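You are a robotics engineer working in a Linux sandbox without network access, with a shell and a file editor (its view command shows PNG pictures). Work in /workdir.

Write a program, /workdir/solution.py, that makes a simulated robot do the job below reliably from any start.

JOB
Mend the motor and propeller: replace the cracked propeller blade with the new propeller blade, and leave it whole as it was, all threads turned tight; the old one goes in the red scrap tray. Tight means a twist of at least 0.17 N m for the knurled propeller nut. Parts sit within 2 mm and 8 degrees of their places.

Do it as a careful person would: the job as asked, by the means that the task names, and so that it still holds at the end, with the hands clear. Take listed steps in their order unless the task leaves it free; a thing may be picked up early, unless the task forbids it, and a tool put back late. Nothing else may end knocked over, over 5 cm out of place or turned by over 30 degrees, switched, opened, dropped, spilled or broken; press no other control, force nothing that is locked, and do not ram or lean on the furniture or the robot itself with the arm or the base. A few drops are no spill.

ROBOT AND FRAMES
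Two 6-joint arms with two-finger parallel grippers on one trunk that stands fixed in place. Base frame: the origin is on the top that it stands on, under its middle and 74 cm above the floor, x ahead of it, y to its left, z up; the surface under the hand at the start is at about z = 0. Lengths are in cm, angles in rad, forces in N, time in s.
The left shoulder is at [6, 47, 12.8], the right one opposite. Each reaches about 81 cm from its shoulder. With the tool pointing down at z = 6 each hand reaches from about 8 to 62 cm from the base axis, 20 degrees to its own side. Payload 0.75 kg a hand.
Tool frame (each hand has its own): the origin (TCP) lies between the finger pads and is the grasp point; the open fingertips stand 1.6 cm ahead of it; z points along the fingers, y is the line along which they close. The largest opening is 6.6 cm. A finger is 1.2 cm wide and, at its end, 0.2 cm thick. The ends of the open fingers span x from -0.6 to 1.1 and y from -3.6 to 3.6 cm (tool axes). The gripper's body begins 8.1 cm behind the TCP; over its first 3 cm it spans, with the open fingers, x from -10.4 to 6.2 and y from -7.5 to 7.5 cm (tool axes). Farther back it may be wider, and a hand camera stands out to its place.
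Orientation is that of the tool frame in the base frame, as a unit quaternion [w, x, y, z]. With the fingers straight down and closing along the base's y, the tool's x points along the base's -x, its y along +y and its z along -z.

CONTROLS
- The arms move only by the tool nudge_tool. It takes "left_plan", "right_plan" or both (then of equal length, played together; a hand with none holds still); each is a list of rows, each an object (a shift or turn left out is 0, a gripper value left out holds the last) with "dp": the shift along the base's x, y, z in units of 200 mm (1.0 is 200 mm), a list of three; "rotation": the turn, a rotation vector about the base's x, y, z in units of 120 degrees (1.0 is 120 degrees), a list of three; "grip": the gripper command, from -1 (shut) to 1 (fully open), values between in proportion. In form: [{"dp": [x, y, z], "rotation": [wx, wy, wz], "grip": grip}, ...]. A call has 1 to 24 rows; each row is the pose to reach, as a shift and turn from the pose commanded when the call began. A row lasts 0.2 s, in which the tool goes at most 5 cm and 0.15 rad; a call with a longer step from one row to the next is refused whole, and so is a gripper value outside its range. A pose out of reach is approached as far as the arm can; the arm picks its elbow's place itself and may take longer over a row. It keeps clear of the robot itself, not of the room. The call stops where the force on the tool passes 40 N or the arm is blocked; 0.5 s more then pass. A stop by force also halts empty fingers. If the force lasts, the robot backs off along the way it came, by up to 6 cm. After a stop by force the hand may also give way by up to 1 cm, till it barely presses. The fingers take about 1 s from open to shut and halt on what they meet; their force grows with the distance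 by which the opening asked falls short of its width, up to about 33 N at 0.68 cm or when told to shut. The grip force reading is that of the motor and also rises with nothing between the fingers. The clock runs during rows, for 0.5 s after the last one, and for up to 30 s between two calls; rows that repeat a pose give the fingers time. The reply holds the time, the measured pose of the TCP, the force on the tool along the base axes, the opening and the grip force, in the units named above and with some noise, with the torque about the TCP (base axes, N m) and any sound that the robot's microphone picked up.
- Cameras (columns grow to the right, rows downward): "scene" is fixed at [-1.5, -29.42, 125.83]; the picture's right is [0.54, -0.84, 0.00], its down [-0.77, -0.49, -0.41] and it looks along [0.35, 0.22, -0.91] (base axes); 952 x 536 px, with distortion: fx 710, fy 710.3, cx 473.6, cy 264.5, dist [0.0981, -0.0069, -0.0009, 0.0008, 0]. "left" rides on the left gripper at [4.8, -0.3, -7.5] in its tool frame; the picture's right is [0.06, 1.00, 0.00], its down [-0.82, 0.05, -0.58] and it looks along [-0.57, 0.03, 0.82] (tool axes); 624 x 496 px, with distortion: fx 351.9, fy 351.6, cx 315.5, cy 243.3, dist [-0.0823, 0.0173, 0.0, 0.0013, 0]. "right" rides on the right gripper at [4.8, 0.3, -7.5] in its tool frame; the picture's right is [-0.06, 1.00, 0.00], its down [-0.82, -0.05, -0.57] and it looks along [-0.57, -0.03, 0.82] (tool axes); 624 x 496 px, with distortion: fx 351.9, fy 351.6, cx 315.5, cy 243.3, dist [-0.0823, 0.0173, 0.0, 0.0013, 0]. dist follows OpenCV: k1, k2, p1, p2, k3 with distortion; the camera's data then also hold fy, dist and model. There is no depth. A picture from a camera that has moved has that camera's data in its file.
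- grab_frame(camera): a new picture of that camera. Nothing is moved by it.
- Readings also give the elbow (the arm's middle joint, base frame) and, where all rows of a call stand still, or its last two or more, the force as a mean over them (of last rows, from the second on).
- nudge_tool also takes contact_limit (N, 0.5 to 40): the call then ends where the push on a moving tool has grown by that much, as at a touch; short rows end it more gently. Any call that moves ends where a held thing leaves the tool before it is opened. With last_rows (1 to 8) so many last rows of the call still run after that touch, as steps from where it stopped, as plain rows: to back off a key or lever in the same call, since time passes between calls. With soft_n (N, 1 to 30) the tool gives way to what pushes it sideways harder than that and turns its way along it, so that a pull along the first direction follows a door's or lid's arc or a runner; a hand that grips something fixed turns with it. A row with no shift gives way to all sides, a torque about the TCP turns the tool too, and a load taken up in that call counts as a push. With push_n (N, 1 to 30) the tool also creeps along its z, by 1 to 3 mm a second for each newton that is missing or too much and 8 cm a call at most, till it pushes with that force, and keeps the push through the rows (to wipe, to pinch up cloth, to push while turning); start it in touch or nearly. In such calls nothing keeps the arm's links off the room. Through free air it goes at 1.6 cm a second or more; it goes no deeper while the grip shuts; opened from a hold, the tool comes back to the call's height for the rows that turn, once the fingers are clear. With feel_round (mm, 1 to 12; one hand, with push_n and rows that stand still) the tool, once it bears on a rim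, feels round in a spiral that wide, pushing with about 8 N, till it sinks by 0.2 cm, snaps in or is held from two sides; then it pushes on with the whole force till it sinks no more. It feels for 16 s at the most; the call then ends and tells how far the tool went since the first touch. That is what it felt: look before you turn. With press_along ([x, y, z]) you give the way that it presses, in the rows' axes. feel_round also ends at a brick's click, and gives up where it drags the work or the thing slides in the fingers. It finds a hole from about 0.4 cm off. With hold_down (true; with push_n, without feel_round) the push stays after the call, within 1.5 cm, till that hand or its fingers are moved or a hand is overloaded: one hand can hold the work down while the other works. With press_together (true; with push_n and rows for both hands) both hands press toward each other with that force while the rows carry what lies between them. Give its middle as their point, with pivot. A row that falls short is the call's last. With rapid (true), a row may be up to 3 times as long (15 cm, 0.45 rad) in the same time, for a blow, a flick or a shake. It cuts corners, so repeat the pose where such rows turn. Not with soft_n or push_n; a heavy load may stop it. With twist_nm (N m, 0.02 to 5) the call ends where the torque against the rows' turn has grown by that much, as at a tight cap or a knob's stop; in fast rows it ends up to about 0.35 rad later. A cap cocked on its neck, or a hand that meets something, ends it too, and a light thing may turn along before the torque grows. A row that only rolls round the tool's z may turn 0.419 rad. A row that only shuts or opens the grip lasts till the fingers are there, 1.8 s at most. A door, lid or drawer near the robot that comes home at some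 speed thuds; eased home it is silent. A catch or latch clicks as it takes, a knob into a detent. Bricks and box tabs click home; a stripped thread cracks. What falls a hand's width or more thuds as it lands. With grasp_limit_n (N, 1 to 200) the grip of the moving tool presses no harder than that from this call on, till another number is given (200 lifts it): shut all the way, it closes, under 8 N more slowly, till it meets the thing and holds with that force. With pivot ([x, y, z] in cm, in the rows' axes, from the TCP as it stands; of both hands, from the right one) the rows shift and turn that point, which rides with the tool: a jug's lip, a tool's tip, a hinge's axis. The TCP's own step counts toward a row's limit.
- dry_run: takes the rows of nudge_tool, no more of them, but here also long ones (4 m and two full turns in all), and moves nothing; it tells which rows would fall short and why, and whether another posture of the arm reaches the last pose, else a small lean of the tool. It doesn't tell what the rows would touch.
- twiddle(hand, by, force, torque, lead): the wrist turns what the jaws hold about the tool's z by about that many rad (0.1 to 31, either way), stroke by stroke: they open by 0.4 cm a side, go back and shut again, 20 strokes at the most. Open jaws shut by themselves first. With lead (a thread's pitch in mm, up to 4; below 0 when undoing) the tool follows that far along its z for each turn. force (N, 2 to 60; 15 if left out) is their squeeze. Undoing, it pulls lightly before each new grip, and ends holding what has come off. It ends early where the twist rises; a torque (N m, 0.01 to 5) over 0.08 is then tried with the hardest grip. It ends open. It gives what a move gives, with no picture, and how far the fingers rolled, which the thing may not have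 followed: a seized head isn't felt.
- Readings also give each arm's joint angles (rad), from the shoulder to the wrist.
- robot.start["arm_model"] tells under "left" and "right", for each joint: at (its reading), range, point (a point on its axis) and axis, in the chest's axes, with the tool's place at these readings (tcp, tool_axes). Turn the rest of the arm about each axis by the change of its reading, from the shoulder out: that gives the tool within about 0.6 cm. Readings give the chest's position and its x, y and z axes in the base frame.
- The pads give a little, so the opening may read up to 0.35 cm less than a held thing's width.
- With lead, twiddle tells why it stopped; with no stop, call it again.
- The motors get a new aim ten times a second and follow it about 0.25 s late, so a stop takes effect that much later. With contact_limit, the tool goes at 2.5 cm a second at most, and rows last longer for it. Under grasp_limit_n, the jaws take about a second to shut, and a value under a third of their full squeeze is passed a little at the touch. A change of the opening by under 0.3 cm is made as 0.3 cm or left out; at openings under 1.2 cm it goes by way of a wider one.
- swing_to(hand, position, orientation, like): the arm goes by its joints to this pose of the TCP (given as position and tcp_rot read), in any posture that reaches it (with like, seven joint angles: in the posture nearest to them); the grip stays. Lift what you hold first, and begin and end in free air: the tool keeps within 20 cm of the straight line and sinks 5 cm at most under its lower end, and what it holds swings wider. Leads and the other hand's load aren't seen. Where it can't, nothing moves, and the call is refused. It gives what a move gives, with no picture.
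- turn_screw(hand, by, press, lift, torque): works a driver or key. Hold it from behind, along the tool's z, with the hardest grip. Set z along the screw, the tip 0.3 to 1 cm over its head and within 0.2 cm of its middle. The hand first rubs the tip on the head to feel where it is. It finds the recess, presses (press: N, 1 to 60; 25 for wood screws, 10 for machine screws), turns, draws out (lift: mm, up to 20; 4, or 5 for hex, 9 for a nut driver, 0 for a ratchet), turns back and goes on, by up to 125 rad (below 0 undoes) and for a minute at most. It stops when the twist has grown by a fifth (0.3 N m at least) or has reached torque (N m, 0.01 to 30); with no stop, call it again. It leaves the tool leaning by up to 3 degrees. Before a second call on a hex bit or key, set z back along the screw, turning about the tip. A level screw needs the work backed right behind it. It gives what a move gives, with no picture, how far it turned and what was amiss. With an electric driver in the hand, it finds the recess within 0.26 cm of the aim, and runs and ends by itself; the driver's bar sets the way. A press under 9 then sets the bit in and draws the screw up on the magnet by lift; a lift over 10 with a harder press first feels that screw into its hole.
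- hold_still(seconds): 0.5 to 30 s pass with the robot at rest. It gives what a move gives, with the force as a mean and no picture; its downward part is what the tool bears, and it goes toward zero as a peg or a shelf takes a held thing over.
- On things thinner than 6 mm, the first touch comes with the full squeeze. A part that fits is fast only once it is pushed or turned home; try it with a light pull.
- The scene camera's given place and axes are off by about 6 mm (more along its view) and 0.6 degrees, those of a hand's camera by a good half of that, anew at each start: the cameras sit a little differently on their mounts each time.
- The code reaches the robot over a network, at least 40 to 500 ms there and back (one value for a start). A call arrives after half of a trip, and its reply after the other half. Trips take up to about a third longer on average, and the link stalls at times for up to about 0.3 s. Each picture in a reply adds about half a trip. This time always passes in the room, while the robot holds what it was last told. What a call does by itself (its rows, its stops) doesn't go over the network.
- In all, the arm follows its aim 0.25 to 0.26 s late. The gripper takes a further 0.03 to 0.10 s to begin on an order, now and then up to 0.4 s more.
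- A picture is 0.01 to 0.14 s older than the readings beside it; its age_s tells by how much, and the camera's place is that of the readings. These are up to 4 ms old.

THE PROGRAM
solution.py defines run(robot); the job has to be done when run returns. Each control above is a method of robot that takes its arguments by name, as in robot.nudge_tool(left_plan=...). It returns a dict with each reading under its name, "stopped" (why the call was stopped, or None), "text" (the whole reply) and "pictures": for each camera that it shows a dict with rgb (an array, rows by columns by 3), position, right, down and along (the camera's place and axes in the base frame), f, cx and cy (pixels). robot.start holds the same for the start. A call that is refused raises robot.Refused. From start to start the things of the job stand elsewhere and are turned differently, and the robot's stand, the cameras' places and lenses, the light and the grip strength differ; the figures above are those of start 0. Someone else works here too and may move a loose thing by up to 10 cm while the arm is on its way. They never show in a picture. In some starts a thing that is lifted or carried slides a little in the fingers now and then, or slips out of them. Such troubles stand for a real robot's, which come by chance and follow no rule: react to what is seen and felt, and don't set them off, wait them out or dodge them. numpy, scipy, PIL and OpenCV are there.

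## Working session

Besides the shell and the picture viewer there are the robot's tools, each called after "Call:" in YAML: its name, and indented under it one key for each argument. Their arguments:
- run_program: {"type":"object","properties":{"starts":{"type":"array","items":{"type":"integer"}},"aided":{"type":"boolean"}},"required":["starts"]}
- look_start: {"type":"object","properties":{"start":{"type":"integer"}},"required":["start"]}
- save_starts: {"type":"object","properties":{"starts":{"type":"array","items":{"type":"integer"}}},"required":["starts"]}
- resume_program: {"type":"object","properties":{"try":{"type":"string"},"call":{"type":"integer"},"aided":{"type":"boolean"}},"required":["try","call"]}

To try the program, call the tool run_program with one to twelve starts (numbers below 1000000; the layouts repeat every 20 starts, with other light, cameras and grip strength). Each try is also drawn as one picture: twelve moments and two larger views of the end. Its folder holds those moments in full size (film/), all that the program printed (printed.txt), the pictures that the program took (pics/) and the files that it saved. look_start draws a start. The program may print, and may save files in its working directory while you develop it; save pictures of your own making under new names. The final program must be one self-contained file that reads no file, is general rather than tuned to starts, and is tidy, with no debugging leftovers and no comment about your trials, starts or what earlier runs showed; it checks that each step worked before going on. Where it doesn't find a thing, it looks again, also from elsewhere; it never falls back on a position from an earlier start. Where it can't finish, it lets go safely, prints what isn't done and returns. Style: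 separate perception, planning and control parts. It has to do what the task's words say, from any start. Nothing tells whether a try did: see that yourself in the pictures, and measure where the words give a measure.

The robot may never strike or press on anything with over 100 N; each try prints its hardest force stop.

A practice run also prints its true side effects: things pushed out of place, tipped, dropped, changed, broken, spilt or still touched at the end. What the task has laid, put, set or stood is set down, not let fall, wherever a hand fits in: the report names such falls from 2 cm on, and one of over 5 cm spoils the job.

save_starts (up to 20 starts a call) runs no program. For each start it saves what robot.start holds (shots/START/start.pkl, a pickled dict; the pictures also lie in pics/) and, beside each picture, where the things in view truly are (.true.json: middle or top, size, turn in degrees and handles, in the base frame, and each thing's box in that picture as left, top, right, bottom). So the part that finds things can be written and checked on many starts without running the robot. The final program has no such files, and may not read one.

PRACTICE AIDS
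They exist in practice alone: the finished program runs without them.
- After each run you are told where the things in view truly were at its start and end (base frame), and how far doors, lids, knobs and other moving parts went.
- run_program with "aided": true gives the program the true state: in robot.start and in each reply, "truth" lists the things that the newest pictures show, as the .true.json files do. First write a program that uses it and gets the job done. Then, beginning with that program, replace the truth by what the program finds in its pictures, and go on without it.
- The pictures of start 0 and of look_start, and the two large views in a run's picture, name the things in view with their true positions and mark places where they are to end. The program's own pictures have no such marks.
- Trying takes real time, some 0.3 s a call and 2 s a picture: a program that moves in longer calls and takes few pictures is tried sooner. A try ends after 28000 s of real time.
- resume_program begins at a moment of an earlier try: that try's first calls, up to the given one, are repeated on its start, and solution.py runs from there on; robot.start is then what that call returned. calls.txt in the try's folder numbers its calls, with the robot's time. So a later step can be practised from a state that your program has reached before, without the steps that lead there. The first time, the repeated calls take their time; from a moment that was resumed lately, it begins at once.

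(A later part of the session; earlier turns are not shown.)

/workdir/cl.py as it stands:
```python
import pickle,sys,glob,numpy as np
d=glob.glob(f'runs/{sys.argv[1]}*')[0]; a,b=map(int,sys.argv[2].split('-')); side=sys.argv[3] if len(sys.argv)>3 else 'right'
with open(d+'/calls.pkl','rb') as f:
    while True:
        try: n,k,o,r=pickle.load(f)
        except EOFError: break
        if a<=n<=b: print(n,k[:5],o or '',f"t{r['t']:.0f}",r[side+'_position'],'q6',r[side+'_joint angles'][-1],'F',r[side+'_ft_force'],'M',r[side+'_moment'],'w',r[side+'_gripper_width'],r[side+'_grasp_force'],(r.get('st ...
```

Call:
run_program:
  starts: [132,133,134,135,136,137,138,139]
  aided: true

```text
start 132: the program ran to its end; ended at 294 s after 177 calls; force stops 4, the hardest at 47 N; side effects: motor bell is still touched; spinner is still touched; picture: runs/069_start132/film.png
truly, at the start (base frame, cm): black cross mount middle [33.0, -1.5, 4.8], turned -90.0 degrees; red motor bell middle [33.0, -1.5, 8.8], turned -90.0 degrees; silver drive collar middle [33.0, -1.5, 8.2], turned -90.0 degrees; grey propeller hub middle [33.0, -1.5, 9.2], turned 180.0 degrees; propeller blade middle [41.5, 16.4, 1.5], turned -90.0 degrees; propeller blade middle [36.1, -6.8, 9.3], turned -60.0 degrees; propeller blade middle [36.1, 3.8, 9.3], turned 60.0 degrees; white spinner back plate middle [33.0, -1.5, 10.9], turned -90.0 degrees; orange spinner middle [33.0, -1.5, 13.3], turned -90.0 degrees; cracked propeller blade middle [26.9, -1.5, 9.3], turned 180.0 degrees; red scrap tray top [47.0, -2.2, 1.6], turned -75.0 degrees; motor stand middle [33.0, -1.5, 3.0], turned -90.0 degrees; motor building board middle [37.0, -1.5, 0.6], turned -90.0 degrees; red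 scrap tray middle [47.0, -2.2, 2.3], turned 105.0 degrees; motor leaflet middle [66.8, 6.4, 13.3], turned -90.0 degrees; blue club t-shirt middle [30.0, -48.2, 5.3], its own corners (two of the hem, then the upper outer ends) [[42.1, -46.1, 5.5], [41.7, -52.6, 5.0], [33.0, -55.3, 5.1], [33.5, -41.0, 5.3]], the middle of its top edge [42.6, -48.2, 4.9], 27% lying open
truly, at the end (base frame, cm): black cross mount middle [33.0, -1.5, 4.8], turned -90.0 degrees; copper wound stator middle [33.0, -1.4, 5.6], turned -90.0 degrees; red motor bell middle [32.9, -1.4, 8.8], turned 28.0 degrees; silver drive collar middle [32.9, -1.4, 8.2], turned 28.0 degrees; grey propeller hub middle [32.9, -1.4, 9.2], turned -62.0 degrees; propeller blade middle [15.3, -19.6, 0.3], turned -91.0 degrees; propeller blade middle [36.2, 3.8, 9.4], turned 58.0 degrees; propeller blade middle [26.8, -1.4, 9.3], turned -180.0 degrees; blue hub plate middle [32.9, -1.4, 10.1], turned 28.0 degrees; white spinner back plate middle [32.9, -1.4, 10.9], turned 28.0 degrees; knurled propeller nut middle [32.9, -1.4, 12.5], turned 28.0 degrees; orange spinner middle [24.2, -25.2, 3.7], turned 27.0 degrees; cracked propeller blade middle [35.6, -6.9, 9.3], turned -64.0 degrees; red scrap tray top [47.0, -2.2, 1.6], turned -75.0 degrees; motor stand middle [33.0, -1.5, 3.0], turned -90.0 degrees; motor building board middle [37.0, -1.5, 0.6], turned -90.0 degrees
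DROP new blade [-17.01 -12.94   1.97] # 71 w 0.0
Trying again: a part has slipped out of the fingers.
   T  | blade [-16.7 -18.2   0.3] y-88 t5 | blade [ 3.1 -5.3  9.3] y-60 t1 | blade [3.1 5.3 9.3] y60 t1 | d blade [-6.1  0.   9.3] y180 t1
DROP spinner [-0.12 -0.23 12.36] # 150 w 4.52
  STOP 159 stopped in row 1 (right hand): the force on the tool passed its limit at 40 N (t
Trying again: the right hand does not get to its place.
  STOP 165 stopped in row 2 (right hand): the force on the tool passed its limit at 46 N (t
   T  | spinner [ -8.8 -23.7   3.7] y27 t0
Trying again: the right hand does not get to its place.
  STOP 171 stopped in row 2 (right hand): the force on the tool passed its limit at 47 N (t
   T  | spinner [ -8.8 -23.8   3.7] y27 t0
Trying again: the right hand does not get to its place.
  STOP 177 stopped in row 2 (right hand): the force on the tool passed its limit at 42 N (t
   T  | spinner [ -8.8 -23.7   3.7] y27 t0
Trying again: the right hand does not get to its place.
FAILED 5 177 Unfinished('it keeps going wrong') drive:2014|attempt:1398|attempt:1398|attempt:1398|attempt:1398|attempt:1399

start 133: the program ran to its end; ended at 1142 s after 868 calls; force stops 0; side effects: spinner is still touched; picture: runs/069_start133/film.png
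truly, at the start (base frame, cm): black cross mount middle [33.0, -1.5, 4.8], turned -90.0 degrees; red motor bell middle [33.0, -1.5, 8.8], turned -90.0 degrees; silver drive collar middle [33.0, -1.5, 8.2], turned -90.0 degrees; grey propeller hub middle [33.0, -1.5, 9.2], turned -180.0 degrees; propeller blade middle [41.5, 16.4, 1.5], turned -90.0 degrees; propeller blade middle [36.1, -6.8, 9.3], turned -60.0 degrees; propeller blade middle [36.1, 3.8, 9.3], turned 60.0 degrees; blue hub plate middle [33.0, -1.5, 10.1], turned -90.0 degrees; white spinner back plate middle [33.0, -1.5, 10.9], turned -90.0 degrees; orange spinner middle [33.0, -1.5, 13.3], turned -90.0 degrees; cracked propeller blade middle [26.9, -1.5, 9.3], turned 180.0 degrees; red scrap tray top [46.4, -1.6, 1.6], turned -119.0 degrees; motor stand middle [33.0, -1.5, 3.0], turned -90.0 degrees; motor building board middle [37.0, -1.5, 0.6], turned -90.0 degrees; red scrap tray middle [46.4, -1.6, 2.3], turned 61.0 degrees; motor leaflet middle [66.9, -3.2, 13.3], turned -91.0 degrees
truly, at the end (base frame, cm): black cross mount middle [32.8, -1.3, 4.8], turned -90.0 degrees; copper wound stator middle [32.8, -1.3, 5.6], turned -90.0 degrees; red motor bell middle [32.9, -1.2, 8.8], turned -87.0 degrees; silver drive collar middle [32.8, -1.2, 8.2], turned -86.0 degrees; grey propeller hub middle [32.8, -1.2, 9.2], turned -174.0 degrees; propeller blade middle [26.7, -1.7, 9.6], turned -176.0 degrees; propeller blade middle [36.5, -6.2, 9.4], turned -54.0 degrees; propeller blade middle [35.2, 4.4, 9.1], turned 68.0 degrees; blue hub plate middle [32.9, -1.2, 10.2], turned -87.0 degrees; white spinner back plate middle [32.9, -1.1, 11.0], turned -87.0 degrees; knurled propeller nut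 middle [33.0, -1.1, 12.6], turned -162.0 degrees; orange spinner middle [32.7, -1.5, 13.8], turned -90.0 degrees; cracked propeller blade middle [45.5, -1.8, 1.9], turned 68.0 degrees; red scrap tray top [46.1, -1.4, 1.6], turned -120.0 degrees; motor stand middle [32.8, -1.3, 3.0], turned -90.0 degrees; motor building board middle [36.9, -1.4, 0.6], turned -90.0 degrees
DROP spinner [ -9.05 -24.12   1.79] # 130 w 4.63
DROP nut [ -7.3  -18.19   1.98] # 213 w 2.34
DROP washer [ -1.6  -25.85   2.14] # 234 w 0.0
Trying again: a part has slipped out of the fingers.
   T  |  washer [ -1.5 -25.7   1.5] y30 t0
DROP hub plate [ 0.02  0.07 13.85] # 442 w 0.0
Trying again: a part has slipped out of the fingers.
   T  | b plate [-0.1  0.1 10.2] y27 t0 | k plate [ -0.3 -20.    1.7] y28 t0
DROP washer [-0.06 -0.01 13.64] # 546 w 0.0
Trying again: a part has slipped out of the fingers.
   T  |  washer [-0.1  0.1 11.7] y31 t0
  HEARD 615 thud
DROP nut [ -4.61 -12.37  12.15] # 616 w 0.0
Trying again: a part has slipped out of the fingers.
   T  | led nut [ -4.7 -12.1   1.8] y157 t0
DROP spinner [-0.19  0.07 11.97] # 797 w 4.72
FAILED 21 868 Unfinished('the spinner does not snap on') drive:2014|attempt:1395|press_spinner:1909

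start 134: the program ran to its end; ended at 129 s after 84 calls; force stops 0; side effects: none; picture: runs/069_start134/film.png
truly, at the start (base frame, cm): black cross mount middle [33.0, -1.5, 4.8], turned -90.0 degrees; red motor bell middle [33.0, -1.5, 8.8], turned -90.0 degrees; silver drive collar middle [33.0, -1.5, 8.2], turned -90.0 degrees; grey propeller hub middle [33.0, -1.5, 9.2], turned 180.0 degrees; propeller blade middle [41.5, 16.4, 1.5], turned -90.0 degrees; propeller blade middle [36.1, -6.8, 9.3], turned -60.0 degrees; propeller blade middle [36.1, 3.8, 9.3], turned 60.0 degrees; blue hub plate middle [33.0, -1.5, 10.1], turned -90.0 degrees; white spinner back plate middle [33.0, -1.5, 10.9], turned -90.0 degrees; orange spinner middle [33.0, -1.5, 13.3], turned -90.0 degrees; cracked propeller blade middle [26.9, -1.5, 9.3], turned -180.0 degrees; red scrap tray top [45.5, -20.5, 1.6], turned 90.0 degrees; motor stand middle [33.0, -1.5, 3.0], turned -90.0 degrees; red scrap tray middle [45.5, -20.5, 2.3], turned -90.0 degrees; motor building board middle [37.0, -1.5, 0.6], turned -90.0 degrees; blue club t-shirt middle [30.0, -48.2, 5.3], its own corners (two of the hem, then the upper outer ends) [[42.1, -46.1, 5.5], [41.7, -52.6, 5.0], [33.0, -55.3, 5.1], [33.5, -41.0, 5.3]], the middle of its top edge [42.6, -48.2, 4.9], 27% lying open
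truly, at the end (base frame, cm): black cross mount middle [33.0, -1.5, 4.8], turned -90.0 degrees; red motor bell middle [33.0, -1.5, 8.8], turned -90.0 degrees; silver drive collar middle [33.0, -1.5, 8.2], turned -90.0 degrees; grey propeller hub middle [33.0, -1.5, 9.2], turned -180.0 degrees; propeller blade middle [18.6, 5.4, 1.1], turned 170.0 degrees; propeller blade middle [36.1, -6.8, 9.3], turned -60.0 degrees; propeller blade middle [36.1, 3.8, 9.3], turned 60.0 degrees; blue hub plate middle [33.0, -1.5, 10.1], turned -90.0 degrees; white spinner back plate middle [33.0, -1.5, 10.9], turned -90.0 degrees; orange spinner middle [33.0, -1.5, 13.3], turned -90.0 degrees; cracked propeller blade middle [26.9, -1.5, 9.3], turned -180.0 degrees; red scrap tray top [45.5, -20.5, 1.6], turned 90.0 degrees; red scrap tray middle [45.5, -20.5, 2.3], turned -90.0 degrees; blue club t-shirt middle [30.0, -48.2, 5.3], its own corners (two of the hem, then the upper outer ends) [[42.1, -46.1, 5.5], [41.7, -52.6, 5.0], [33.0, -55.3, 5.1], [33.5, -41.0, 5.3]], the middle of its top edge [42.6, -48.2, 4.9], 27% lying open; motor stand middle [33.0, -1.5, 3.0], turned -90.0 degrees; folded blue t-shirt middle [31.0, -48.8, 3.1], turned -89.0 degrees
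DROP new blade [-12.92   1.57  16.93] # 75 w 0.0
Trying again: a part has slipped out of the fingers.
   T  | blade [-14.4   6.9   1.1] y170 t156 | blade [ 3.1 -5.3  9.3] y-60 t1 | blade [3.1 5.3 9.3] y60 t1 | d blade [-6.1  0.   9.3] y-180 t1
FAILED 2 84 NoRoom('there is no room for the hand') drive:2014|attempt:1395|bring_blade:1469|pick:1304|close_in:1289|grasp_for:809|best_of:734

start 135: the program ran to its end; ended at 561 s after 414 calls; force stops 0; side effects: none; picture: runs/069_start135/film.png
truly, at the start (base frame, cm): black cross mount middle [33.0, -1.5, 4.8], turned -90.0 degrees; red motor bell middle [33.0, -1.5, 8.8], turned -90.0 degrees; silver drive collar middle [33.0, -1.5, 8.2], turned -90.0 degrees; grey propeller hub middle [33.0, -1.5, 9.2], turned 180.0 degrees; propeller blade middle [41.5, 16.4, 1.5], turned -90.0 degrees; propeller blade middle [36.1, -6.8, 9.3], turned -60.0 degrees; propeller blade middle [36.1, 3.8, 9.3], turned 60.0 degrees; blue hub plate middle [33.0, -1.5, 10.1], turned -90.0 degrees; white spinner back plate middle [33.0, -1.5, 10.9], turned -90.0 degrees; orange spinner middle [33.0, -1.5, 13.3], turned -90.0 degrees; cracked propeller blade middle [26.9, -1.5, 9.3], turned 180.0 degrees; red scrap tray top [38.0, -14.9, 1.6], turned -3.0 degrees; red scrap tray middle [38.0, -14.9, 2.3], turned 177.0 degrees; motor stand middle [33.0, -1.5, 3.0], turned -90.0 degrees; motor building board middle [37.0, -1.5, 0.6], turned -90.0 degrees; motor leaflet middle [67.1, -3.1, 13.3], turned -88.0 degrees
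truly, at the end (base frame, cm): black cross mount middle [32.8, -1.3, 4.8], turned -90.0 degrees; red motor bell middle [32.8, -1.2, 8.8], turned 30.0 degrees; silver drive collar middle [32.8, -1.2, 8.2], turned 30.0 degrees; grey propeller hub middle [32.8, -1.2, 9.2], turned -60.0 degrees; propeller blade middle [35.9, -6.5, 9.0], turned -59.0 degrees; propeller blade middle [36.0, 4.0, 9.0], turned 59.0 degrees; propeller blade middle [26.7, -1.3, 9.0], turned -178.0 degrees; blue hub plate middle [29.9, -10.1, 2.9], turned -144.0 degrees; white spinner back plate middle [23.9, -12.4, 1.7], turned 30.0 degrees; brass washer middle [30.8, -27.0, 1.5], turned 31.0 degrees; knurled propeller nut middle [26.2, -18.8, 1.8], turned 120.0 degrees; orange spinner middle [23.6, -25.3, 3.7], turned 29.0 degrees; cracked propeller blade middle [36.7, -15.1, 1.9], turned -6.0 degrees; red scrap tray top [37.9, -14.6, 1.6], turned -3.0 degrees; motor stand middle [32.8, -1.3, 3.0], turned -90.0 degrees; red scrap tray middle [37.9, -14.6, 2.3], turned 177.0 degrees
  HEARD 206 thud
DROP nut [ -6.76 -17.34  11.4 ] # 207 w 0.0
Trying again: a part has slipped out of the fingers.
   T  | led nut [ -6.8 -17.3   1.8] y120 t0
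DROP new blade [ 0.61 -1.11 11.27] # 368 w 0.0
Trying again: a part has slipped out of the fingers.
   T  | blade [ 2.6 -5.   8.1] y-63 t21 | blade [2.9 5.5 9. ] y59 t5 | blade [-6.3  0.2  9. ] y-179 t5 | d blade [  3.7 -13.6   1.9] y-6 t5
DROP hub plate [ 1.34 -2.58 14.69] # 408 w 0.0
Trying again: a part has slipped out of the fingers.
   T  | b plate [-3.1 -8.6  2.9] y-144 t136 | k plate [ -9.1 -10.9   1.7] y30 t0
FAILED 14 414 NoRoom('there is no room for the hand') drive:2014|attempt:1395|<lambda>:1382|put_on:1830|thread:1813|fetch:1791|pick:1304|close_in:1289|grasp_for:809|best_of:734

start 136: the program ran to its end; ended at 108 s after 67 calls; force stops 0; side effects: none; picture: runs/069_start136/film.png
truly, at the start (base frame, cm): black cross mount middle [33.0, -1.5, 4.8], turned -90.0 degrees; red motor bell middle [33.0, -1.5, 8.8], turned -90.0 degrees; silver drive collar middle [33.0, -1.5, 8.2], turned -90.0 degrees; grey propeller hub middle [33.0, -1.5, 9.2], turned 180.0 degrees; propeller blade middle [41.5, 16.4, 1.5], turned -90.0 degrees; propeller blade middle [36.1, -6.8, 9.3], turned -60.0 degrees; propeller blade middle [36.1, 3.8, 9.3], turned 60.0 degrees; blue hub plate middle [33.0, -1.5, 10.1], turned -90.0 degrees; white spinner back plate middle [33.0, -1.5, 10.9], turned -90.0 degrees; orange spinner middle [33.0, -1.5, 13.3], turned -90.0 degrees; cracked propeller blade middle [26.9, -1.5, 9.3], turned -180.0 degrees; red scrap tray top [45.5, -20.5, 1.6], turned 90.0 degrees; motor stand middle [33.0, -1.5, 3.0], turned -90.0 degrees; motor building board middle [37.0, -1.5, 0.6], turned -90.0 degrees; red scrap tray middle [45.5, -20.5, 2.3], turned -90.0 degrees; motor leaflet middle [65.8, 3.8, 13.3], turned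 -91.0 degrees
truly, at the end (base frame, cm): black cross mount middle [33.0, -1.5, 4.8], turned -90.0 degrees; red motor bell middle [33.0, -1.5, 8.8], turned -90.0 degrees; silver drive collar middle [33.0, -1.5, 8.2], turned -90.0 degrees; grey propeller hub middle [33.0, -1.5, 9.2], turned -180.0 degrees; propeller blade middle [12.5, -16.5, 0.3], turned -52.0 degrees; propeller blade middle [36.1, -6.8, 9.3], turned -60.0 degrees; propeller blade middle [36.1, 3.8, 9.3], turned 60.0 degrees; blue hub plate middle [33.0, -1.5, 10.1], turned -90.0 degrees; white spinner back plate middle [33.0, -1.5, 10.9], turned -90.0 degrees; orange spinner middle [33.0, -1.5, 13.3], turned -90.0 degrees; cracked propeller blade middle [26.9, -1.5, 9.3], turned -180.0 degrees; red scrap tray top [45.5, -20.5, 1.6], turned 90.0 degrees; red scrap tray middle [45.5, -20.5, 2.3], turned -90.0 degrees; blue club t-shirt middle [30.0, -48.2, 5.3], its own corners (two of the hem, then the upper outer ends) [[42.1, -46.1, 5.5], [41.7, -52.6, 5.0], [33.0, -55.3, 5.1], [33.5, -41.0, 5.3]], the middle of its top edge [42.6, -48.2, 4.9], 27% lying open; motor stand middle [33.0, -1.5, 3.0], turned -90.0 degrees; folded blue t-shirt middle [31.0, -48.8, 3.1], turned -89.0 degrees
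  HEARD 60 thud
DROP new blade [-16.66 -11.63  14.66] # 61 w 0.0
Trying again: a part has slipped out of the fingers.
   T  | blade [-20.5 -15.    0.3] y-52 t5 | blade [ 3.1 -5.3  9.3] y-60 t1 | blade [3.1 5.3 9.3] y60 t1 | d blade [-6.1  0.   9.3] y-180 t1
FAILED 2 67 NoRoom('there is no room for the hand') drive:2014|attempt:1395|bring_blade:1469|pick:1304|close_in:1289|grasp_for:809|best_of:734

start 137: the program ran to its end; ended at 455 s after 324 calls; force stops 0; side effects: motor bell is still touched; prop hub is still touched; prop blade is still touched; prop blade is still touched; prop blade old was dropped, not set down; picture: runs/069_start137/film.png
truly, at the start (base frame, cm): black cross mount middle [33.0, -1.5, 4.8], turned -90.0 degrees; red motor bell middle [33.0, -1.5, 8.8], turned -90.0 degrees; silver drive collar middle [33.0, -1.5, 8.2], turned -90.0 degrees; grey propeller hub middle [33.0, -1.5, 9.2], turned -180.0 degrees; propeller blade middle [41.5, 16.4, 1.5], turned -90.0 degrees; propeller blade middle [36.1, -6.8, 9.3], turned -60.0 degrees; propeller blade middle [36.1, 3.8, 9.3], turned 60.0 degrees; white spinner back plate middle [33.0, -1.5, 10.9], turned -90.0 degrees; orange spinner middle [33.0, -1.5, 13.3], turned -90.0 degrees; cracked propeller blade middle [26.9, -1.5, 9.3], turned -180.0 degrees; red scrap tray top [45.5, -20.5, 1.6], turned 90.0 degrees; motor stand middle [33.0, -1.5, 3.0], turned -90.0 degrees; motor building board middle [37.0, -1.5, 0.6], turned -90.0 degrees; red scrap tray middle [45.5, -20.5, 2.3], turned -90.0 degrees; motor leaflet middle [66.1, -4.4, 13.3], turned -88.0 degrees; blue club t-shirt middle [30.1, -48.2, 5.3], its own corners (two of the hem, then the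 upper outer ends) [[42.1, -46.1, 5.5], [41.7, -52.6, 5.0], [33.0, -55.2, 5.1], [33.5, -41.0, 5.3]], the middle of its top edge [42.6, -48.2, 4.9], 27% lying open
truly, at the end (base frame, cm): black cross mount middle [32.8, -1.4, 4.8], turned -90.0 degrees; red motor bell middle [32.7, -1.2, 8.8], turned 24.0 degrees; silver drive collar middle [32.7, -1.2, 8.2], turned 24.0 degrees; grey propeller hub middle [32.7, -1.2, 9.2], turned -67.0 degrees; propeller blade middle [15.6, -18.3, 0.3], turned -89.0 degrees; propeller blade middle [36.5, 3.7, 9.3], turned 52.0 degrees; propeller blade middle [26.6, -0.6, 9.2], turned 175.0 degrees; blue hub plate middle [32.3, -17.8, 1.6], turned 22.0 degrees; white spinner back plate middle [32.5, -25.3, 1.7], turned 11.0 degrees; brass washer middle [22.1, -18.0, 1.5], turned 23.0 degrees; knurled propeller nut middle [29.1, -12.4, 1.8], turned 161.0 degrees; orange spinner middle [23.2, -25.4, 3.7], turned 24.0 degrees; cracked propeller blade middle [46.4, -12.2, 1.9], turned 2.0 degrees; red scrap tray top [45.4, -20.4, 1.6], turned 90.0 degrees; motor stand middle [32.9, -1.4, 3.0], turned -90.0 degrees; red scrap tray middle [45.4, -20.4, 2.3], turned -90.0 degrees
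  HEARD 193 thud
DROP nut [ -3.5  -10.92  13.39] # 194 w 0.0
Trying again: a part has slipped out of the fingers.
   T  | led nut [ -3.8 -11.    1.8] y161 t0
DROP back plate [ -0.29 -24.08   1.58] # 237 w 4.72
  HEARD 311 thud
DROP cracked blade [ 4.41 -8.75 15.63] # 312 w 0.0
Trying again: a part has slipped out of the fingers.
   T  | blade [-17.4 -16.8   0.3] y-89 t5 | blade [3.5 5.2 9.3] y52 t3 | blade [-6.4  0.9  9.2] y175 t3 | d blade [ 13.4 -10.7   1.9] y2 t51
FAILED 11 324 NoRoom('there is no room for the hand') drive:2014|attempt:1398|attempt:1395|_rec3:2051|recover:1413|retrieve:1424|drag_free:1321|way_out:801|best_of:734

start 138: the program ran to its end; ended at 472 s after 325 calls; force stops 0; side effects: motor stand is still touched; motor bell is still touched; prop blade is still touched; picture: runs/069_start138/film.png
truly, at the start (base frame, cm): black cross mount middle [33.0, -6.5, 4.8], turned -90.0 degrees; red motor bell middle [33.0, -6.5, 8.8], turned -90.0 degrees; silver drive collar middle [33.0, -6.5, 8.2], turned -90.0 degrees; grey propeller hub middle [33.0, -6.5, 9.2], turned 180.0 degrees; propeller blade middle [41.5, 11.4, 1.5], turned -90.0 degrees; propeller blade middle [36.1, -11.8, 9.3], turned -60.0 degrees; propeller blade middle [36.1, -1.2, 9.3], turned 60.0 degrees; blue hub plate middle [33.0, -6.5, 10.1], turned -90.0 degrees; white spinner back plate middle [33.0, -6.5, 10.9], turned -90.0 degrees; orange spinner middle [33.0, -6.5, 13.3], turned -90.0 degrees; cracked propeller blade middle [26.9, -6.5, 9.3], turned -180.0 degrees; red scrap tray top [45.5, -25.5, 1.6], turned 90.0 degrees; red scrap tray middle [45.5, -25.5, 2.3], turned -90.0 degrees; motor stand middle [33.0, -6.5, 3.0], turned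 -90.0 degrees; motor building board middle [37.0, -6.5, 0.6], turned -90.0 degrees; blue club t-shirt middle [30.0, -53.2, 5.3], its own corners (two of the hem, then the upper outer ends) [[42.1, -51.1, 5.5], [41.7, -57.6, 5.0], [33.0, -60.3, 5.1], [33.5, -46.0, 5.3]], the middle of its top edge [42.6, -53.2, 4.9], 27% lying open
truly, at the end (base frame, cm): black cross mount middle [32.9, -6.4, 4.8], turned -90.0 degrees; copper wound stator middle [32.9, -6.3, 5.6], turned -89.0 degrees; red motor bell middle [33.3, -6.7, 9.7], turned 17.0 degrees; silver drive collar middle [33.2, -6.7, 9.0], turned 10.0 degrees; grey propeller hub middle [33.4, -6.8, 10.1], turned -108.0 degrees; propeller blade middle [16.0, -24.9, 0.3], turned -90.0 degrees; propeller blade middle [39.4, -5.6, 9.5], turned 10.0 degrees; propeller blade middle [29.5, -2.2, 11.1], turned 130.0 degrees; blue hub plate middle [33.5, -6.9, 11.1], turned -9.0 degrees; white spinner back plate middle [31.8, -25.6, 1.7], turned 26.0 degrees; brass washer middle [31.0, -32.0, 1.5], turned 25.0 degrees; knurled propeller nut middle [25.4, -24.9, 1.8], turned 100.0 degrees; orange spinner middle [23.7, -30.5, 3.7], turned 27.0 degrees; cracked propeller blade middle [31.7, -12.6, 9.5], turned -106.0 degrees; red scrap tray top [45.4, -25.4, 1.6], turned 90.0 degrees; motor stand middle [32.9, -6.4, 3.0], turned -90.0 degrees
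  STOP 248 stopped in row 6 (right hand): the held thing left the tool; the commanded pose 
  STOP 250 stopped in row 5 (right hand): the held thing left the tool; the commanded pose 
Trying again: a part has slipped out of the fingers.
   T  | b plate [ 0.2 -0.8 11.2] y12 t10 | k plate [ -1.1 -19.1   1.7] y26 t0
Trying again: the fingers have missed the hub plate.
Trying again: the fingers have missed the hub plate.
Trying again: the fingers have missed the hub plate.
FAILED 9 325 Unfinished('it keeps going wrong') drive:2014|attempt:1399

start 139: the program ran to its end; ended at 706 s after 560 calls; force stops 0; side effects: none; picture: runs/069_start139/film.png
truly, at the start (base frame, cm): black cross mount middle [33.0, -1.5, 4.8], turned -90.0 degrees; red motor bell middle [33.0, -1.5, 8.8], turned -90.0 degrees; silver drive collar middle [33.0, -1.5, 8.2], turned -90.0 degrees; grey propeller hub middle [33.0, -1.5, 9.2], turned 180.0 degrees; propeller blade middle [41.5, 16.4, 1.5], turned -90.0 degrees; propeller blade middle [36.1, -6.8, 9.3], turned -60.0 degrees; propeller blade middle [36.1, 3.8, 9.3], turned 60.0 degrees; blue hub plate middle [33.0, -1.5, 10.1], turned -90.0 degrees; white spinner back plate middle [33.0, -1.5, 10.9], turned -90.0 degrees; orange spinner middle [33.0, -1.5, 13.3], turned -90.0 degrees; cracked propeller blade middle [26.9, -1.5, 9.3], turned -180.0 degrees; red scrap tray top [45.5, -20.5, 1.6], turned 90.0 degrees; motor stand middle [33.0, -1.5, 3.0], turned -90.0 degrees; red scrap tray middle [45.5, -20.5, 2.3], turned -90.0 degrees; motor building board middle [37.0, -1.5, 0.6], turned -90.0 degrees; motor leaflet middle [66.0, -7.1, 13.3], turned -92.0 degrees
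truly, at the end (base frame, cm): black cross mount middle [33.0, -1.3, 4.8], turned -90.0 degrees; red motor bell middle [33.0, -1.3, 8.8], turned 24.0 degrees; silver drive collar middle [32.9, -1.3, 8.2], turned 24.0 degrees; grey propeller hub middle [33.0, -1.2, 9.2], turned -67.0 degrees; propeller blade middle [35.5, -6.8, 9.0], turned -65.0 degrees; propeller blade middle [36.8, 3.5, 9.1], turned 51.0 degrees; propeller blade middle [26.9, -0.4, 9.1], turned 172.0 degrees; blue hub plate middle [32.9, -1.2, 10.3], turned 24.0 degrees; white spinner back plate middle [7.0, 1.2, 0.5], turned 27.0 degrees; brass washer middle [21.4, -21.0, 1.5], turned 16.0 degrees; knurled propeller nut middle [21.5, -26.9, 1.8], turned 101.0 degrees; orange spinner middle [34.5, -14.7, 3.0], turned 56.0 degrees; cracked propeller blade middle [45.2, -21.1, 1.9], turned 99.0 degrees; red scrap tray top [45.8, -20.3, 1.6], turned 90.0 degrees; motor stand middle [33.0, -1.3, 3.0], turned -90.0 degrees; motor building board middle [37.0, -1.4, 0.6], turned -90.0 degrees
DROP new blade [-10.49   7.9    2.48] # 44 w 1.01
  STOP 70 stopped in row 3 (right hand): the held thing left the tool; the commanded pose 
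  HEARD 70 thud
Trying again: a part has slipped out of the fingers.
   T  | blade [-9.8  9.5  1.5] y47 t5 | blade [ 3.1 -5.3  9.3] y-60 t1 | blade [3.1 5.3 9.3] y60 t1 | d blade [-6.1  0.   9.3] y-180 t1
DROP spinner [-1.45 -7.46 12.07] # 145 w 0.0
Trying again: a part has slipped out of the fingers.
   T  | spinner [  1.5 -12.5   3.1] y42 t121
DROP back plate [ 1.47 -3.19 14.49] # 490 w 0.0
Trying again: a part has slipped out of the fingers.
   T  | b plate [-0.1  0.3 10.3] y24 t2 | k plate [-26.    2.7   0.5] y27 t0
FAILED 15 560 NoRoom('there is no room for the hand') drive:2014|attempt:1395|<lambda>:1383|put_on:1830|thread:1813|fetch:1791|pick:1304|close_in:1289|grasp_for:809|best_of:734
```

```bash
cd /workdir; sed -n '/^\[8\]/,$p' runs/069_start138/log.txt | cut -c1-170 | head -30; python3 cl.py 069_start138 243-256 right;  python3 cl.py 069_start138 243-253 left; sed -n '/^\[14\]/,$p' runs/069_start133/log.txt | cut -c1-220 | grep -v "see \|floor\|grip r 2.3"
```

```text
[8] take off the back plate #219 t318 p25
   222 on motor back plate [-0.01  0.07 10.58]
   226 grip r 4.88
   237 ease False err [-0.07 -0.12  1.67] push 4.66 thing [ -1.15 -19.19   1.37]
[9] take off the hub plate #239 t343 p27
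   242 on motor hub plate [0.01 0.07 9.81]
   247 grip r 4.28
  STOP 248 stopped in row 6 (right hand): the held thing left the tool; the commanded pose 
  STOP 250 stopped in row 5 (right hand): the held thing left the tool; the commanded pose 
Trying again: a part has slipped out of the fingers.
   251 bear 17 [ 3.1 -2.2 15.1]
     spot hub plate 0.03 [12.34  1.07  1.2 ]
   255 see hub plate 20 None
     spot hub plate 0.0 [ 7.94 12.23  1.2 ]
   257 see hub plate 20 None
     spot hub plate 0.17 [ -6.91 -18.77   1.2 ]
   259 see hub plate 20 None
   261 jump [-0.57  0.29  0.32] [0.79 0.48]
     spot hub plate 0.01 [-5.66 12.46  1.2 ]
   261 see hub plate 20 None
     spot hub plate 0.14 [  5.31 -35.     1.2 ]
     spot hub plate 0.2 [  2.31 -37.09   0.  ]
   263 see hub plate 20 None
     spot hub plate 0.0 [-31.2   11.59   0.  ]
   265 see hub plate 20 None
     spot hub plate 0.0 None
   267 see hub plate 20 None
     spot hub plate 0.24 [-10.06 -36.56   1.2 ]
     spot hub plate 0.24 [-10.09 -37.27   0.  ]
   269 see hub plate 20 None
243 nudge  t348 [33.32, -7.21, 12.01] q6 1.986 F [1.0, 0.4, 3.0] M [-0.18, 0.06, 0.0] w 6.28 0.1 
244 nudge  t349 [33.32, -7.21, 11.94] q6 1.981 F [2.9, 4.6, 0.7] M [-0.1, 0.04, 0.04] w 6.28 0.0 
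245 nudge  t350 [33.32, -7.3, 11.81] q6 1.981 F [4.0, 5.1, 1.8] M [-0.13, 0.07, 0.05] w 6.28 0.0 
246 nudge  t351 [33.41, -7.37, 11.75] q6 1.981 F [3.4, 4.9, 2.2] M [-0.1, 0.14, 0.01] w 6.28 0.0 
247 nudge  t353 [33.38, -7.42, 11.71] q6 1.979 F [1.9, 1.6, 0.7] M [-0.08, 0.13, 0.04] w 4.28 32.9 
248 nudge  t355 [33.39, -7.68, 14.26] q6 1.997 F [0.8, 1.9, 0.9] M [-0.1, -0.03, 0.02] w 0.65 32.5 stopped in row 6 (right hand): the held thing left
249 nudge  t356 [33.38, -7.94, 15.6] q6 2.009 F [-6.9, -6.3, -16.0] M [0.08, -0.16, -0.03] w 0.65 32.8 
250 nudge  t358 [28.47, -14.42, 17.39] q6 1.981 F [-1.2, -1.4, -0.4] M [0.01, 0.05, -0.01] w 0.0 25.8 stopped in row 5 (right hand): the held thing left
251 nudge  t360 [28.48, -14.42, 17.4] q6 1.981 F [-0.5, 0.3, 0.5] M [0.0, 0.06, 0.01] w 0.0 25.5 
252 nudge  t362 [28.49, -14.34, 17.4] q6 1.977 F [1.1, 2.3, 1.9] M [-0.15, 0.07, 0.02] w 6.3 0.1 
253 nudge  t363 [28.43, -14.46, 20.78] q6 1.997 F [0.3, 0.0, -5.1] M [0.1, -0.03, 0.0] w 6.61 0.0 
254 nudge  t365 [25.53, -14.38, 17.87] q6 1.058 F [4.3, 7.0, 2.6] M [-0.11, 0.13, -0.01] w 6.61 0.0 
256 nudge  t367 [19.48, -7.29, 17.47] q6 1.269 F [-1.7, -7.6, -2.6] M [0.11, -0.06, -0.04] w 6.61 0.1 
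243 nudge  t348 [32.49, -5.29, 5.98] q6 -0.091 F [-0.1, 0.4, 17.0] M [-0.22, -0.13, -0.02] w 4.12 32.7 
244 nudge  t349 [32.49, -5.29, 5.98] q6 -0.091 F [-0.3, -0.2, 16.2] M [-0.22, -0.1, 0.01] w 4.12 33.3 
245 nudge  t350 [32.49, -5.29, 5.98] q6 -0.091 F [0.1, 0.4, 17.2] M [-0.23, -0.13, -0.03] w 4.12 32.5 
246 nudge  t351 [32.49, -5.29, 5.98] q6 -0.091 F [-0.8, 0.5, 16.5] M [-0.2, -0.15, -0.01] w 4.12 33.0 
247 nudge  t353 [32.49, -5.29, 5.98] q6 -0.091 F [0.9, -0.6, 15.7] M [-0.15, -0.12, 0.0] w 4.12 33.2 
248 nudge  t355 [32.49, -5.3, 5.99] q6 -0.094 F [-1.4, -0.1, 0.9] M [0.03, 0.04, 0.0] w 4.12 32.8 stopped in row 6 (right hand): the held thing left
249 nudge  t356 [32.48, -5.6, 7.26] q6 -0.096 F [-0.4, 0.5, 10.1] M [0.23, 0.02, 0.03] w 4.12 32.6 
250 nudge  t358 [32.37, -5.57, 6.82] q6 -0.094 F [1.4, -1.6, -0.8] M [-0.07, -0.04, 0.03] w 4.21 32.6 stopped in row 5 (right hand): the held thing left
251 nudge  t360 [32.47, -5.3, 6.12] q6 -0.096 F [3.1, -2.2, 15.1] M [-0.38, -0.22, -0.04] w 4.09 28.2 
252 nudge  t362 [32.44, -5.27, 5.94] q6 -0.082 F [2.0, -3.5, 15.2] M [-0.29, 0.18, 0.03] w 4.07 27.9 
253 nudge  t363 [32.44, -5.26, 5.94] q6 -0.08 F [2.5, -3.0, 16.0] M [-0.32, 0.2, -0.03] w 4.07 27.8 
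[14] put on the hub plate #414 t546 p46
   424 ease False err [-0.09 -0.01  1.2 ] push 7.16 pinch [ -9.55 -12.34   1.4 ]
   430 grip r 4.28
   435 held [0.27 0.01 1.81] [-0.1 -0.4  0.3] shaft [-0.01  0.01 13.  ]
DROP hub plate [ 0.02  0.07 13.85] # 442 w 0.0
Trying again: a part has slipped out of the fingers.
     spot hub plate 0.0 [ -0.17 -20.     1.2 ]
     spot hub plate 0.0 [11.89  0.07  1.2 ]
     spot hub plate 0.01 [12.54 -0.19  1.6 ]
     spot hub plate 0.07 [ -6.63 -18.59   1.2 ]
     spot hub plate 0.0 None
     spot hub plate 0.07 [ -0.11 -19.96   1.2 ]
     spot hub plate 0.14 [  4.86 -35.     1.2 ]
     spot hub plate 0.23 [  1.86 -37.09   0.  ]
     spot hub plate 0.08 [-36.    -3.81   0.  ]
     spot hub plate 0.0 [-30.97  -3.96   0.  ]
     spot hub plate 0.11 [ -6.91 -18.54   1.2 ]
     spot hub plate 0.01 [  8.63 -35.     1.2 ]
     spot hub plate 0.0 None
     spot hub plate 0.25 [ -9.83 -36.56   1.2 ]
     spot hub plate 0.25 [ -9.86 -37.5    0.  ]
     spot hub plate 0.25 [  5.37 -35.64   1.2 ]
     spot hub plate 0.25 [  5.57 -36.36   0.  ]
     spot hub plate 0.01 [-41.54   1.8    0.  ]
   475 jump [ 0.52 -0.12 -0.07] [0.87 0.  ]
     spot hub plate 0.28 [  2.63 -37.01   0.  ]
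   T  | b plate [-0.1  0.1 10.2] y27 t0 | k plate [ -0.3 -20.    1.7] y28 t0
   477 jump [-0.77  0.22  0.48] [0.95 0.79]
   477 on motor hub plate [ 0.09 -0.04  9.74]
[15] put on the back plate #477 t637 p64
   487 ease False err [ 0.03 -0.06  1.32] push 4.5 pinch [  0.08 -20.06   1.39]
   488 grip r 4.88
   493 held [0.41 0.01 1.65] [0.6 0.9 0.7] shaft [ 0.01  0.02 13.  ]
   510 ease True err [-0.03  0.   -0.11] push -0.21 thing [-0.03 -0.02 12.38]
   518 ease False err [-0.    0.07  0.54] push 3.77 thing [-0.07 -0.   10.63]
   522 on motor back plate [-0.05 -0.04 10.61]
[16] put on the washer #522 t684 p68
   532 ease False err [-0.07 -0.01  1.14] push 4.41 pinch [ -1.54 -25.77   1.21]
   534 grip r 1.67
   540 held [ 0.19 -0.01  1.61] [ 0.3 -0.5 -1.1] shaft [-0.04 -0.03 13.  ]
DROP washer [-0.06 -0.01 13.64] # 546 w 0.0
Trying again: a part has slipped out of the fingers.
     spot washer 0.29 [15.03  4.04  1.2 ]
     spot washer 0.3 [13.38  4.26  1.6 ]
     spot washer 0.29 [13.87  4.42  1.2 ]
     spot washer 0.3 [14.76  3.84  1.6 ]
     spot washer 0.06 [15.35  3.39  1.2 ]
     spot washer 0.05 [14.9   3.21  1.6 ]
   556 jump [ 0.41  0.11 -0.26] [0.86 0.72]
     spot washer 0.2 [-13.35 -14.63   1.2 ]
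     spot washer 0.21 [-12.05 -13.87   0.  ]
     spot washer 0.07 [ 23.05 -20.52   1.2 ]
     spot washer 0.0 None
     spot washer 0.07 [ 21.61 -20.9    1.2 ]
     spot washer 0.0 None
     spot washer 0.0 None
     spot washer 0.06 [-13.17 -13.4    0.  ]
     spot washer 0.13 [-12.41 -21.17   1.2 ]
     spot washer 0.28 [15.22  3.27  1.2 ]
     spot washer 0.3 [13.83  3.36  1.6 ]
     spot washer 0.04 [ -1.57 -35.79   1.2 ]
     spot washer 0.04 [ -1.08 -36.5    0.  ]
     spot washer 0.06 [ 2.64 -7.05  1.2 ]
     spot washer 0.04 [-26.02 -34.6    0.  ]
     spot washer 0.34 [-11.83  -3.56   0.  ]
     spot washer 0.32 [-13.49  -0.78   1.2 ]
   T  |  washer [-0.1  0.1 11.7] y31 t0
   581 jump [-0.67  0.13  0.42] [0.92 0.71]
   581 on motor washer [ 0.06  0.01 11.42]
   T  | or bell [-0.1  0.1  8.8] y29 t0 | rey hub [-0.2  0.1  9.2] y-62 t0 | blade [ 2.7 -5.3  9.2] y-62 t3 | blade [3.1 5.3 9.2] y58 t3 | blade [-6.3  0.4  9.2] y177 t3 | d blade [12.6 -0.3  1.9] y68 t5
[17] hold the bell again #581 t770 p86
   595 grip l 4.12
   596 bear 17 [ 2.4 -3.6 16.1]
[18] screw the nut tight #596 t793 p90
   605 ease False err [-0.12 -0.13  1.16] push 7.13 pinch [ -7.47 -18.77   1.37]
  HEARD 615 thud
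DROP nut [ -4.61 -12.37  12.15] # 616 w 0.0
Trying again: a part has slipped out of the fingers.
   617 bear 17 [ 2.2 -1.6 17.9]
     spot nut 0.46 [-12.53 -27.19   1.2 ]
   T  | led nut [ -4.7 -12.1   1.8] y157 t0
     spot nut 0.29 [-10.19 -29.99   1.2 ]
     spot nut 0.38 [ -7.29 -31.55   0.  ]
     spot nut 0.45 [  7.43 -29.77   0.  ]
   643 ease False err [-0.07 -0.1   0.83] push 9.51 pinch [ -4.24 -12.64   0.94]
   651 jump [-0.6   0.12  0.37] [0.29 0.38]
   651 held [ 0.22 -0.03  1.61] [179.7  -0.9  -0.4] shaft [ 0.27  0.08 13.  ]
   664 ease False err [-0.04  0.11  0.3 ] push 4.36 thing [ 0.2   0.15 12.79]
   675 on motor nut [-0.03  0.1  12.82]
  STOP 730 stopped in row 7 (right hand): the torque grew by the amount asked; the commande
   732 bear 17 [ 4.4 -5.9 18.5]
   736 on motor nut [-0.11  0.08 12.03]
   740 twist 0.09 0.17
   741 twist 0.19 0.25
   742 twist 0.29 0.2
   743 twist 0.38 0.21
   744 twist 0.48 0.31
   745 twist 0.58 0.33
   nut turn 38.55
[19] let go of the bell #747 t996 p101
   749 bear 0 [ 1.3 -1.1  0.3]
[20] turn the propeller back #756 t1013 p101
   767 blades [ 62. 182. 302.]
[21] put on the spinner #767 t1036 p103
   781 ease False err [-0.09 -0.1   0.78] push 3.58 pinch [ -9.27 -24.42   1.35]
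   789 grip r 4.66
   793 held [ 0.03 -0.    2.06] [-116.5    0.1    1. ] shaft [-0.11  0.08 13.  ]
DROP spinner [-0.19  0.07 11.97] # 797 w 4.72
   801 ease False err [-0.05  0.1   1.4 ] push 5.2 thing [-0.17  0.14 11.75]
   802 bear 0 [3.2 4.6 7.3]
   804 held [0.09 0.1  2.11] [-116.2   -0.7    0.4] shaft [-0.11  0.08 13.  ]
   814 ease False err [0.08 0.05 1.42] push 4.71 thing [-0.02  0.13 11.77]
   815 bear 0 [5.4 8.8 7.6]
   817 held [0.06 0.08 2.15] [-116.4   -0.     0. ] shaft [-0.11  0.08 13.  ]
   826 ease False err [ 0.09 -0.01  1.35] push 5.62 thing [-0.   -0.04 11.69]
   827 bear 0 [5.  8.9 8. ]
   829 held [0.06 0.03 2.19] [-116.6   -1.     0.3] shaft [-0.11  0.08 13.  ]
   839 ease False err [ 0.06 -0.01  1.3 ] push 6.19 thing [-0.11  0.13 11.65]
   840 bear 0 [5.3 8.6 7.9]
   842 held [0.02 0.02 2.24] [-116.5   -0.4    0.3] shaft [-0.11  0.08 13.  ]
   849 ease False err [0.01 0.08 1.28] push 4.3 thing [-0.02  0.01 11.63]
   850 bear 0 [1.4 2.4 5.4]
   852 held [0.22 0.21 2.27] [-116.6   -0.7    1.2] shaft [-0.11  0.08 13.  ]
   867 ease False err [0.11 0.03 1.57] push 4.15 thing [-0.11  0.26 11.92]
   868 bear 0 [ 0.3  0.6 -0.6]
FAILED 21 868 Unfinished('the spinner does not snap on') drive:2014|attempt:1395|press_spinner:1909
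```

```bash
cd /workdir; ls; wc -l src/*.py; cat mk.sh fin.sh; cat body_drive.py
```

```text
an1.py
an10.py
an11.py
an12.py
an13.py
an14.py
an15.py
an16.py
an17.py
an18.py
an19.py
an2.py
an20.py
an21.py
an22.py
an23.py
an24.py
an25.py
an26.py
an27.py
an28.py
an29.py
an29b.py
an3.py
an30.py
an31.py
an32.py
an33.py
an34.py
an35.py
an36.py
an37.py
an38.py
an39.py
an4.py
an40.py
an41.py
an42.py
an43.py
an44.py
an45.py
an46.py
an47.py
an5.py
an6.py
an7.py
an8.py
an9.py
body.py
body_drive.py
body_drop.py
body_slips.py
cl.py
cq.py
dev
dev.py
dev1.py
dev2.py
dv.py
ed.py
ex.py
fin.sh
fing.py
fz.py
kin0.py
lib0.py
mk.sh
mont.py
pics
plot.py
runs
sh.py
shots
solution.py
src
src_old
start0
tau.py
tmp
tr.py
trm.py
v.py
vis0.py
vis1.py
  107 src/a_base.py
   25 src/a_dims.py
  253 src/b1_pic.py
  101 src/b2_rig.py
  228 src/b3_things.py
  160 src/b4_plan.py
  328 src/c_arm.py
  147 src/d_bench.py
  567 src/e_job.py
   11 src/f_run.py
 1927 total
#!/bin/bash
# mk.sh [run_dir checkpoint]
( cat src/[a-z]*.py dev/harness.py; if [ -n "$1" ]; then echo "STATE='$(base64 -w0 runs/$1*/cp_$2.pkl)'"; fi; cat body.py ) > solution.py && python3 -c "import solution"
#!/bin/bash
cat src/[a-z]*.py > solution.py && python3 -c "import solution" && wc solution.py
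def run(robot):
    drive(robot,99,lambda job,k: truth(job,'ller blade','propeller hub','bell') if k in (2,9,11,13,16,21) else None)
```

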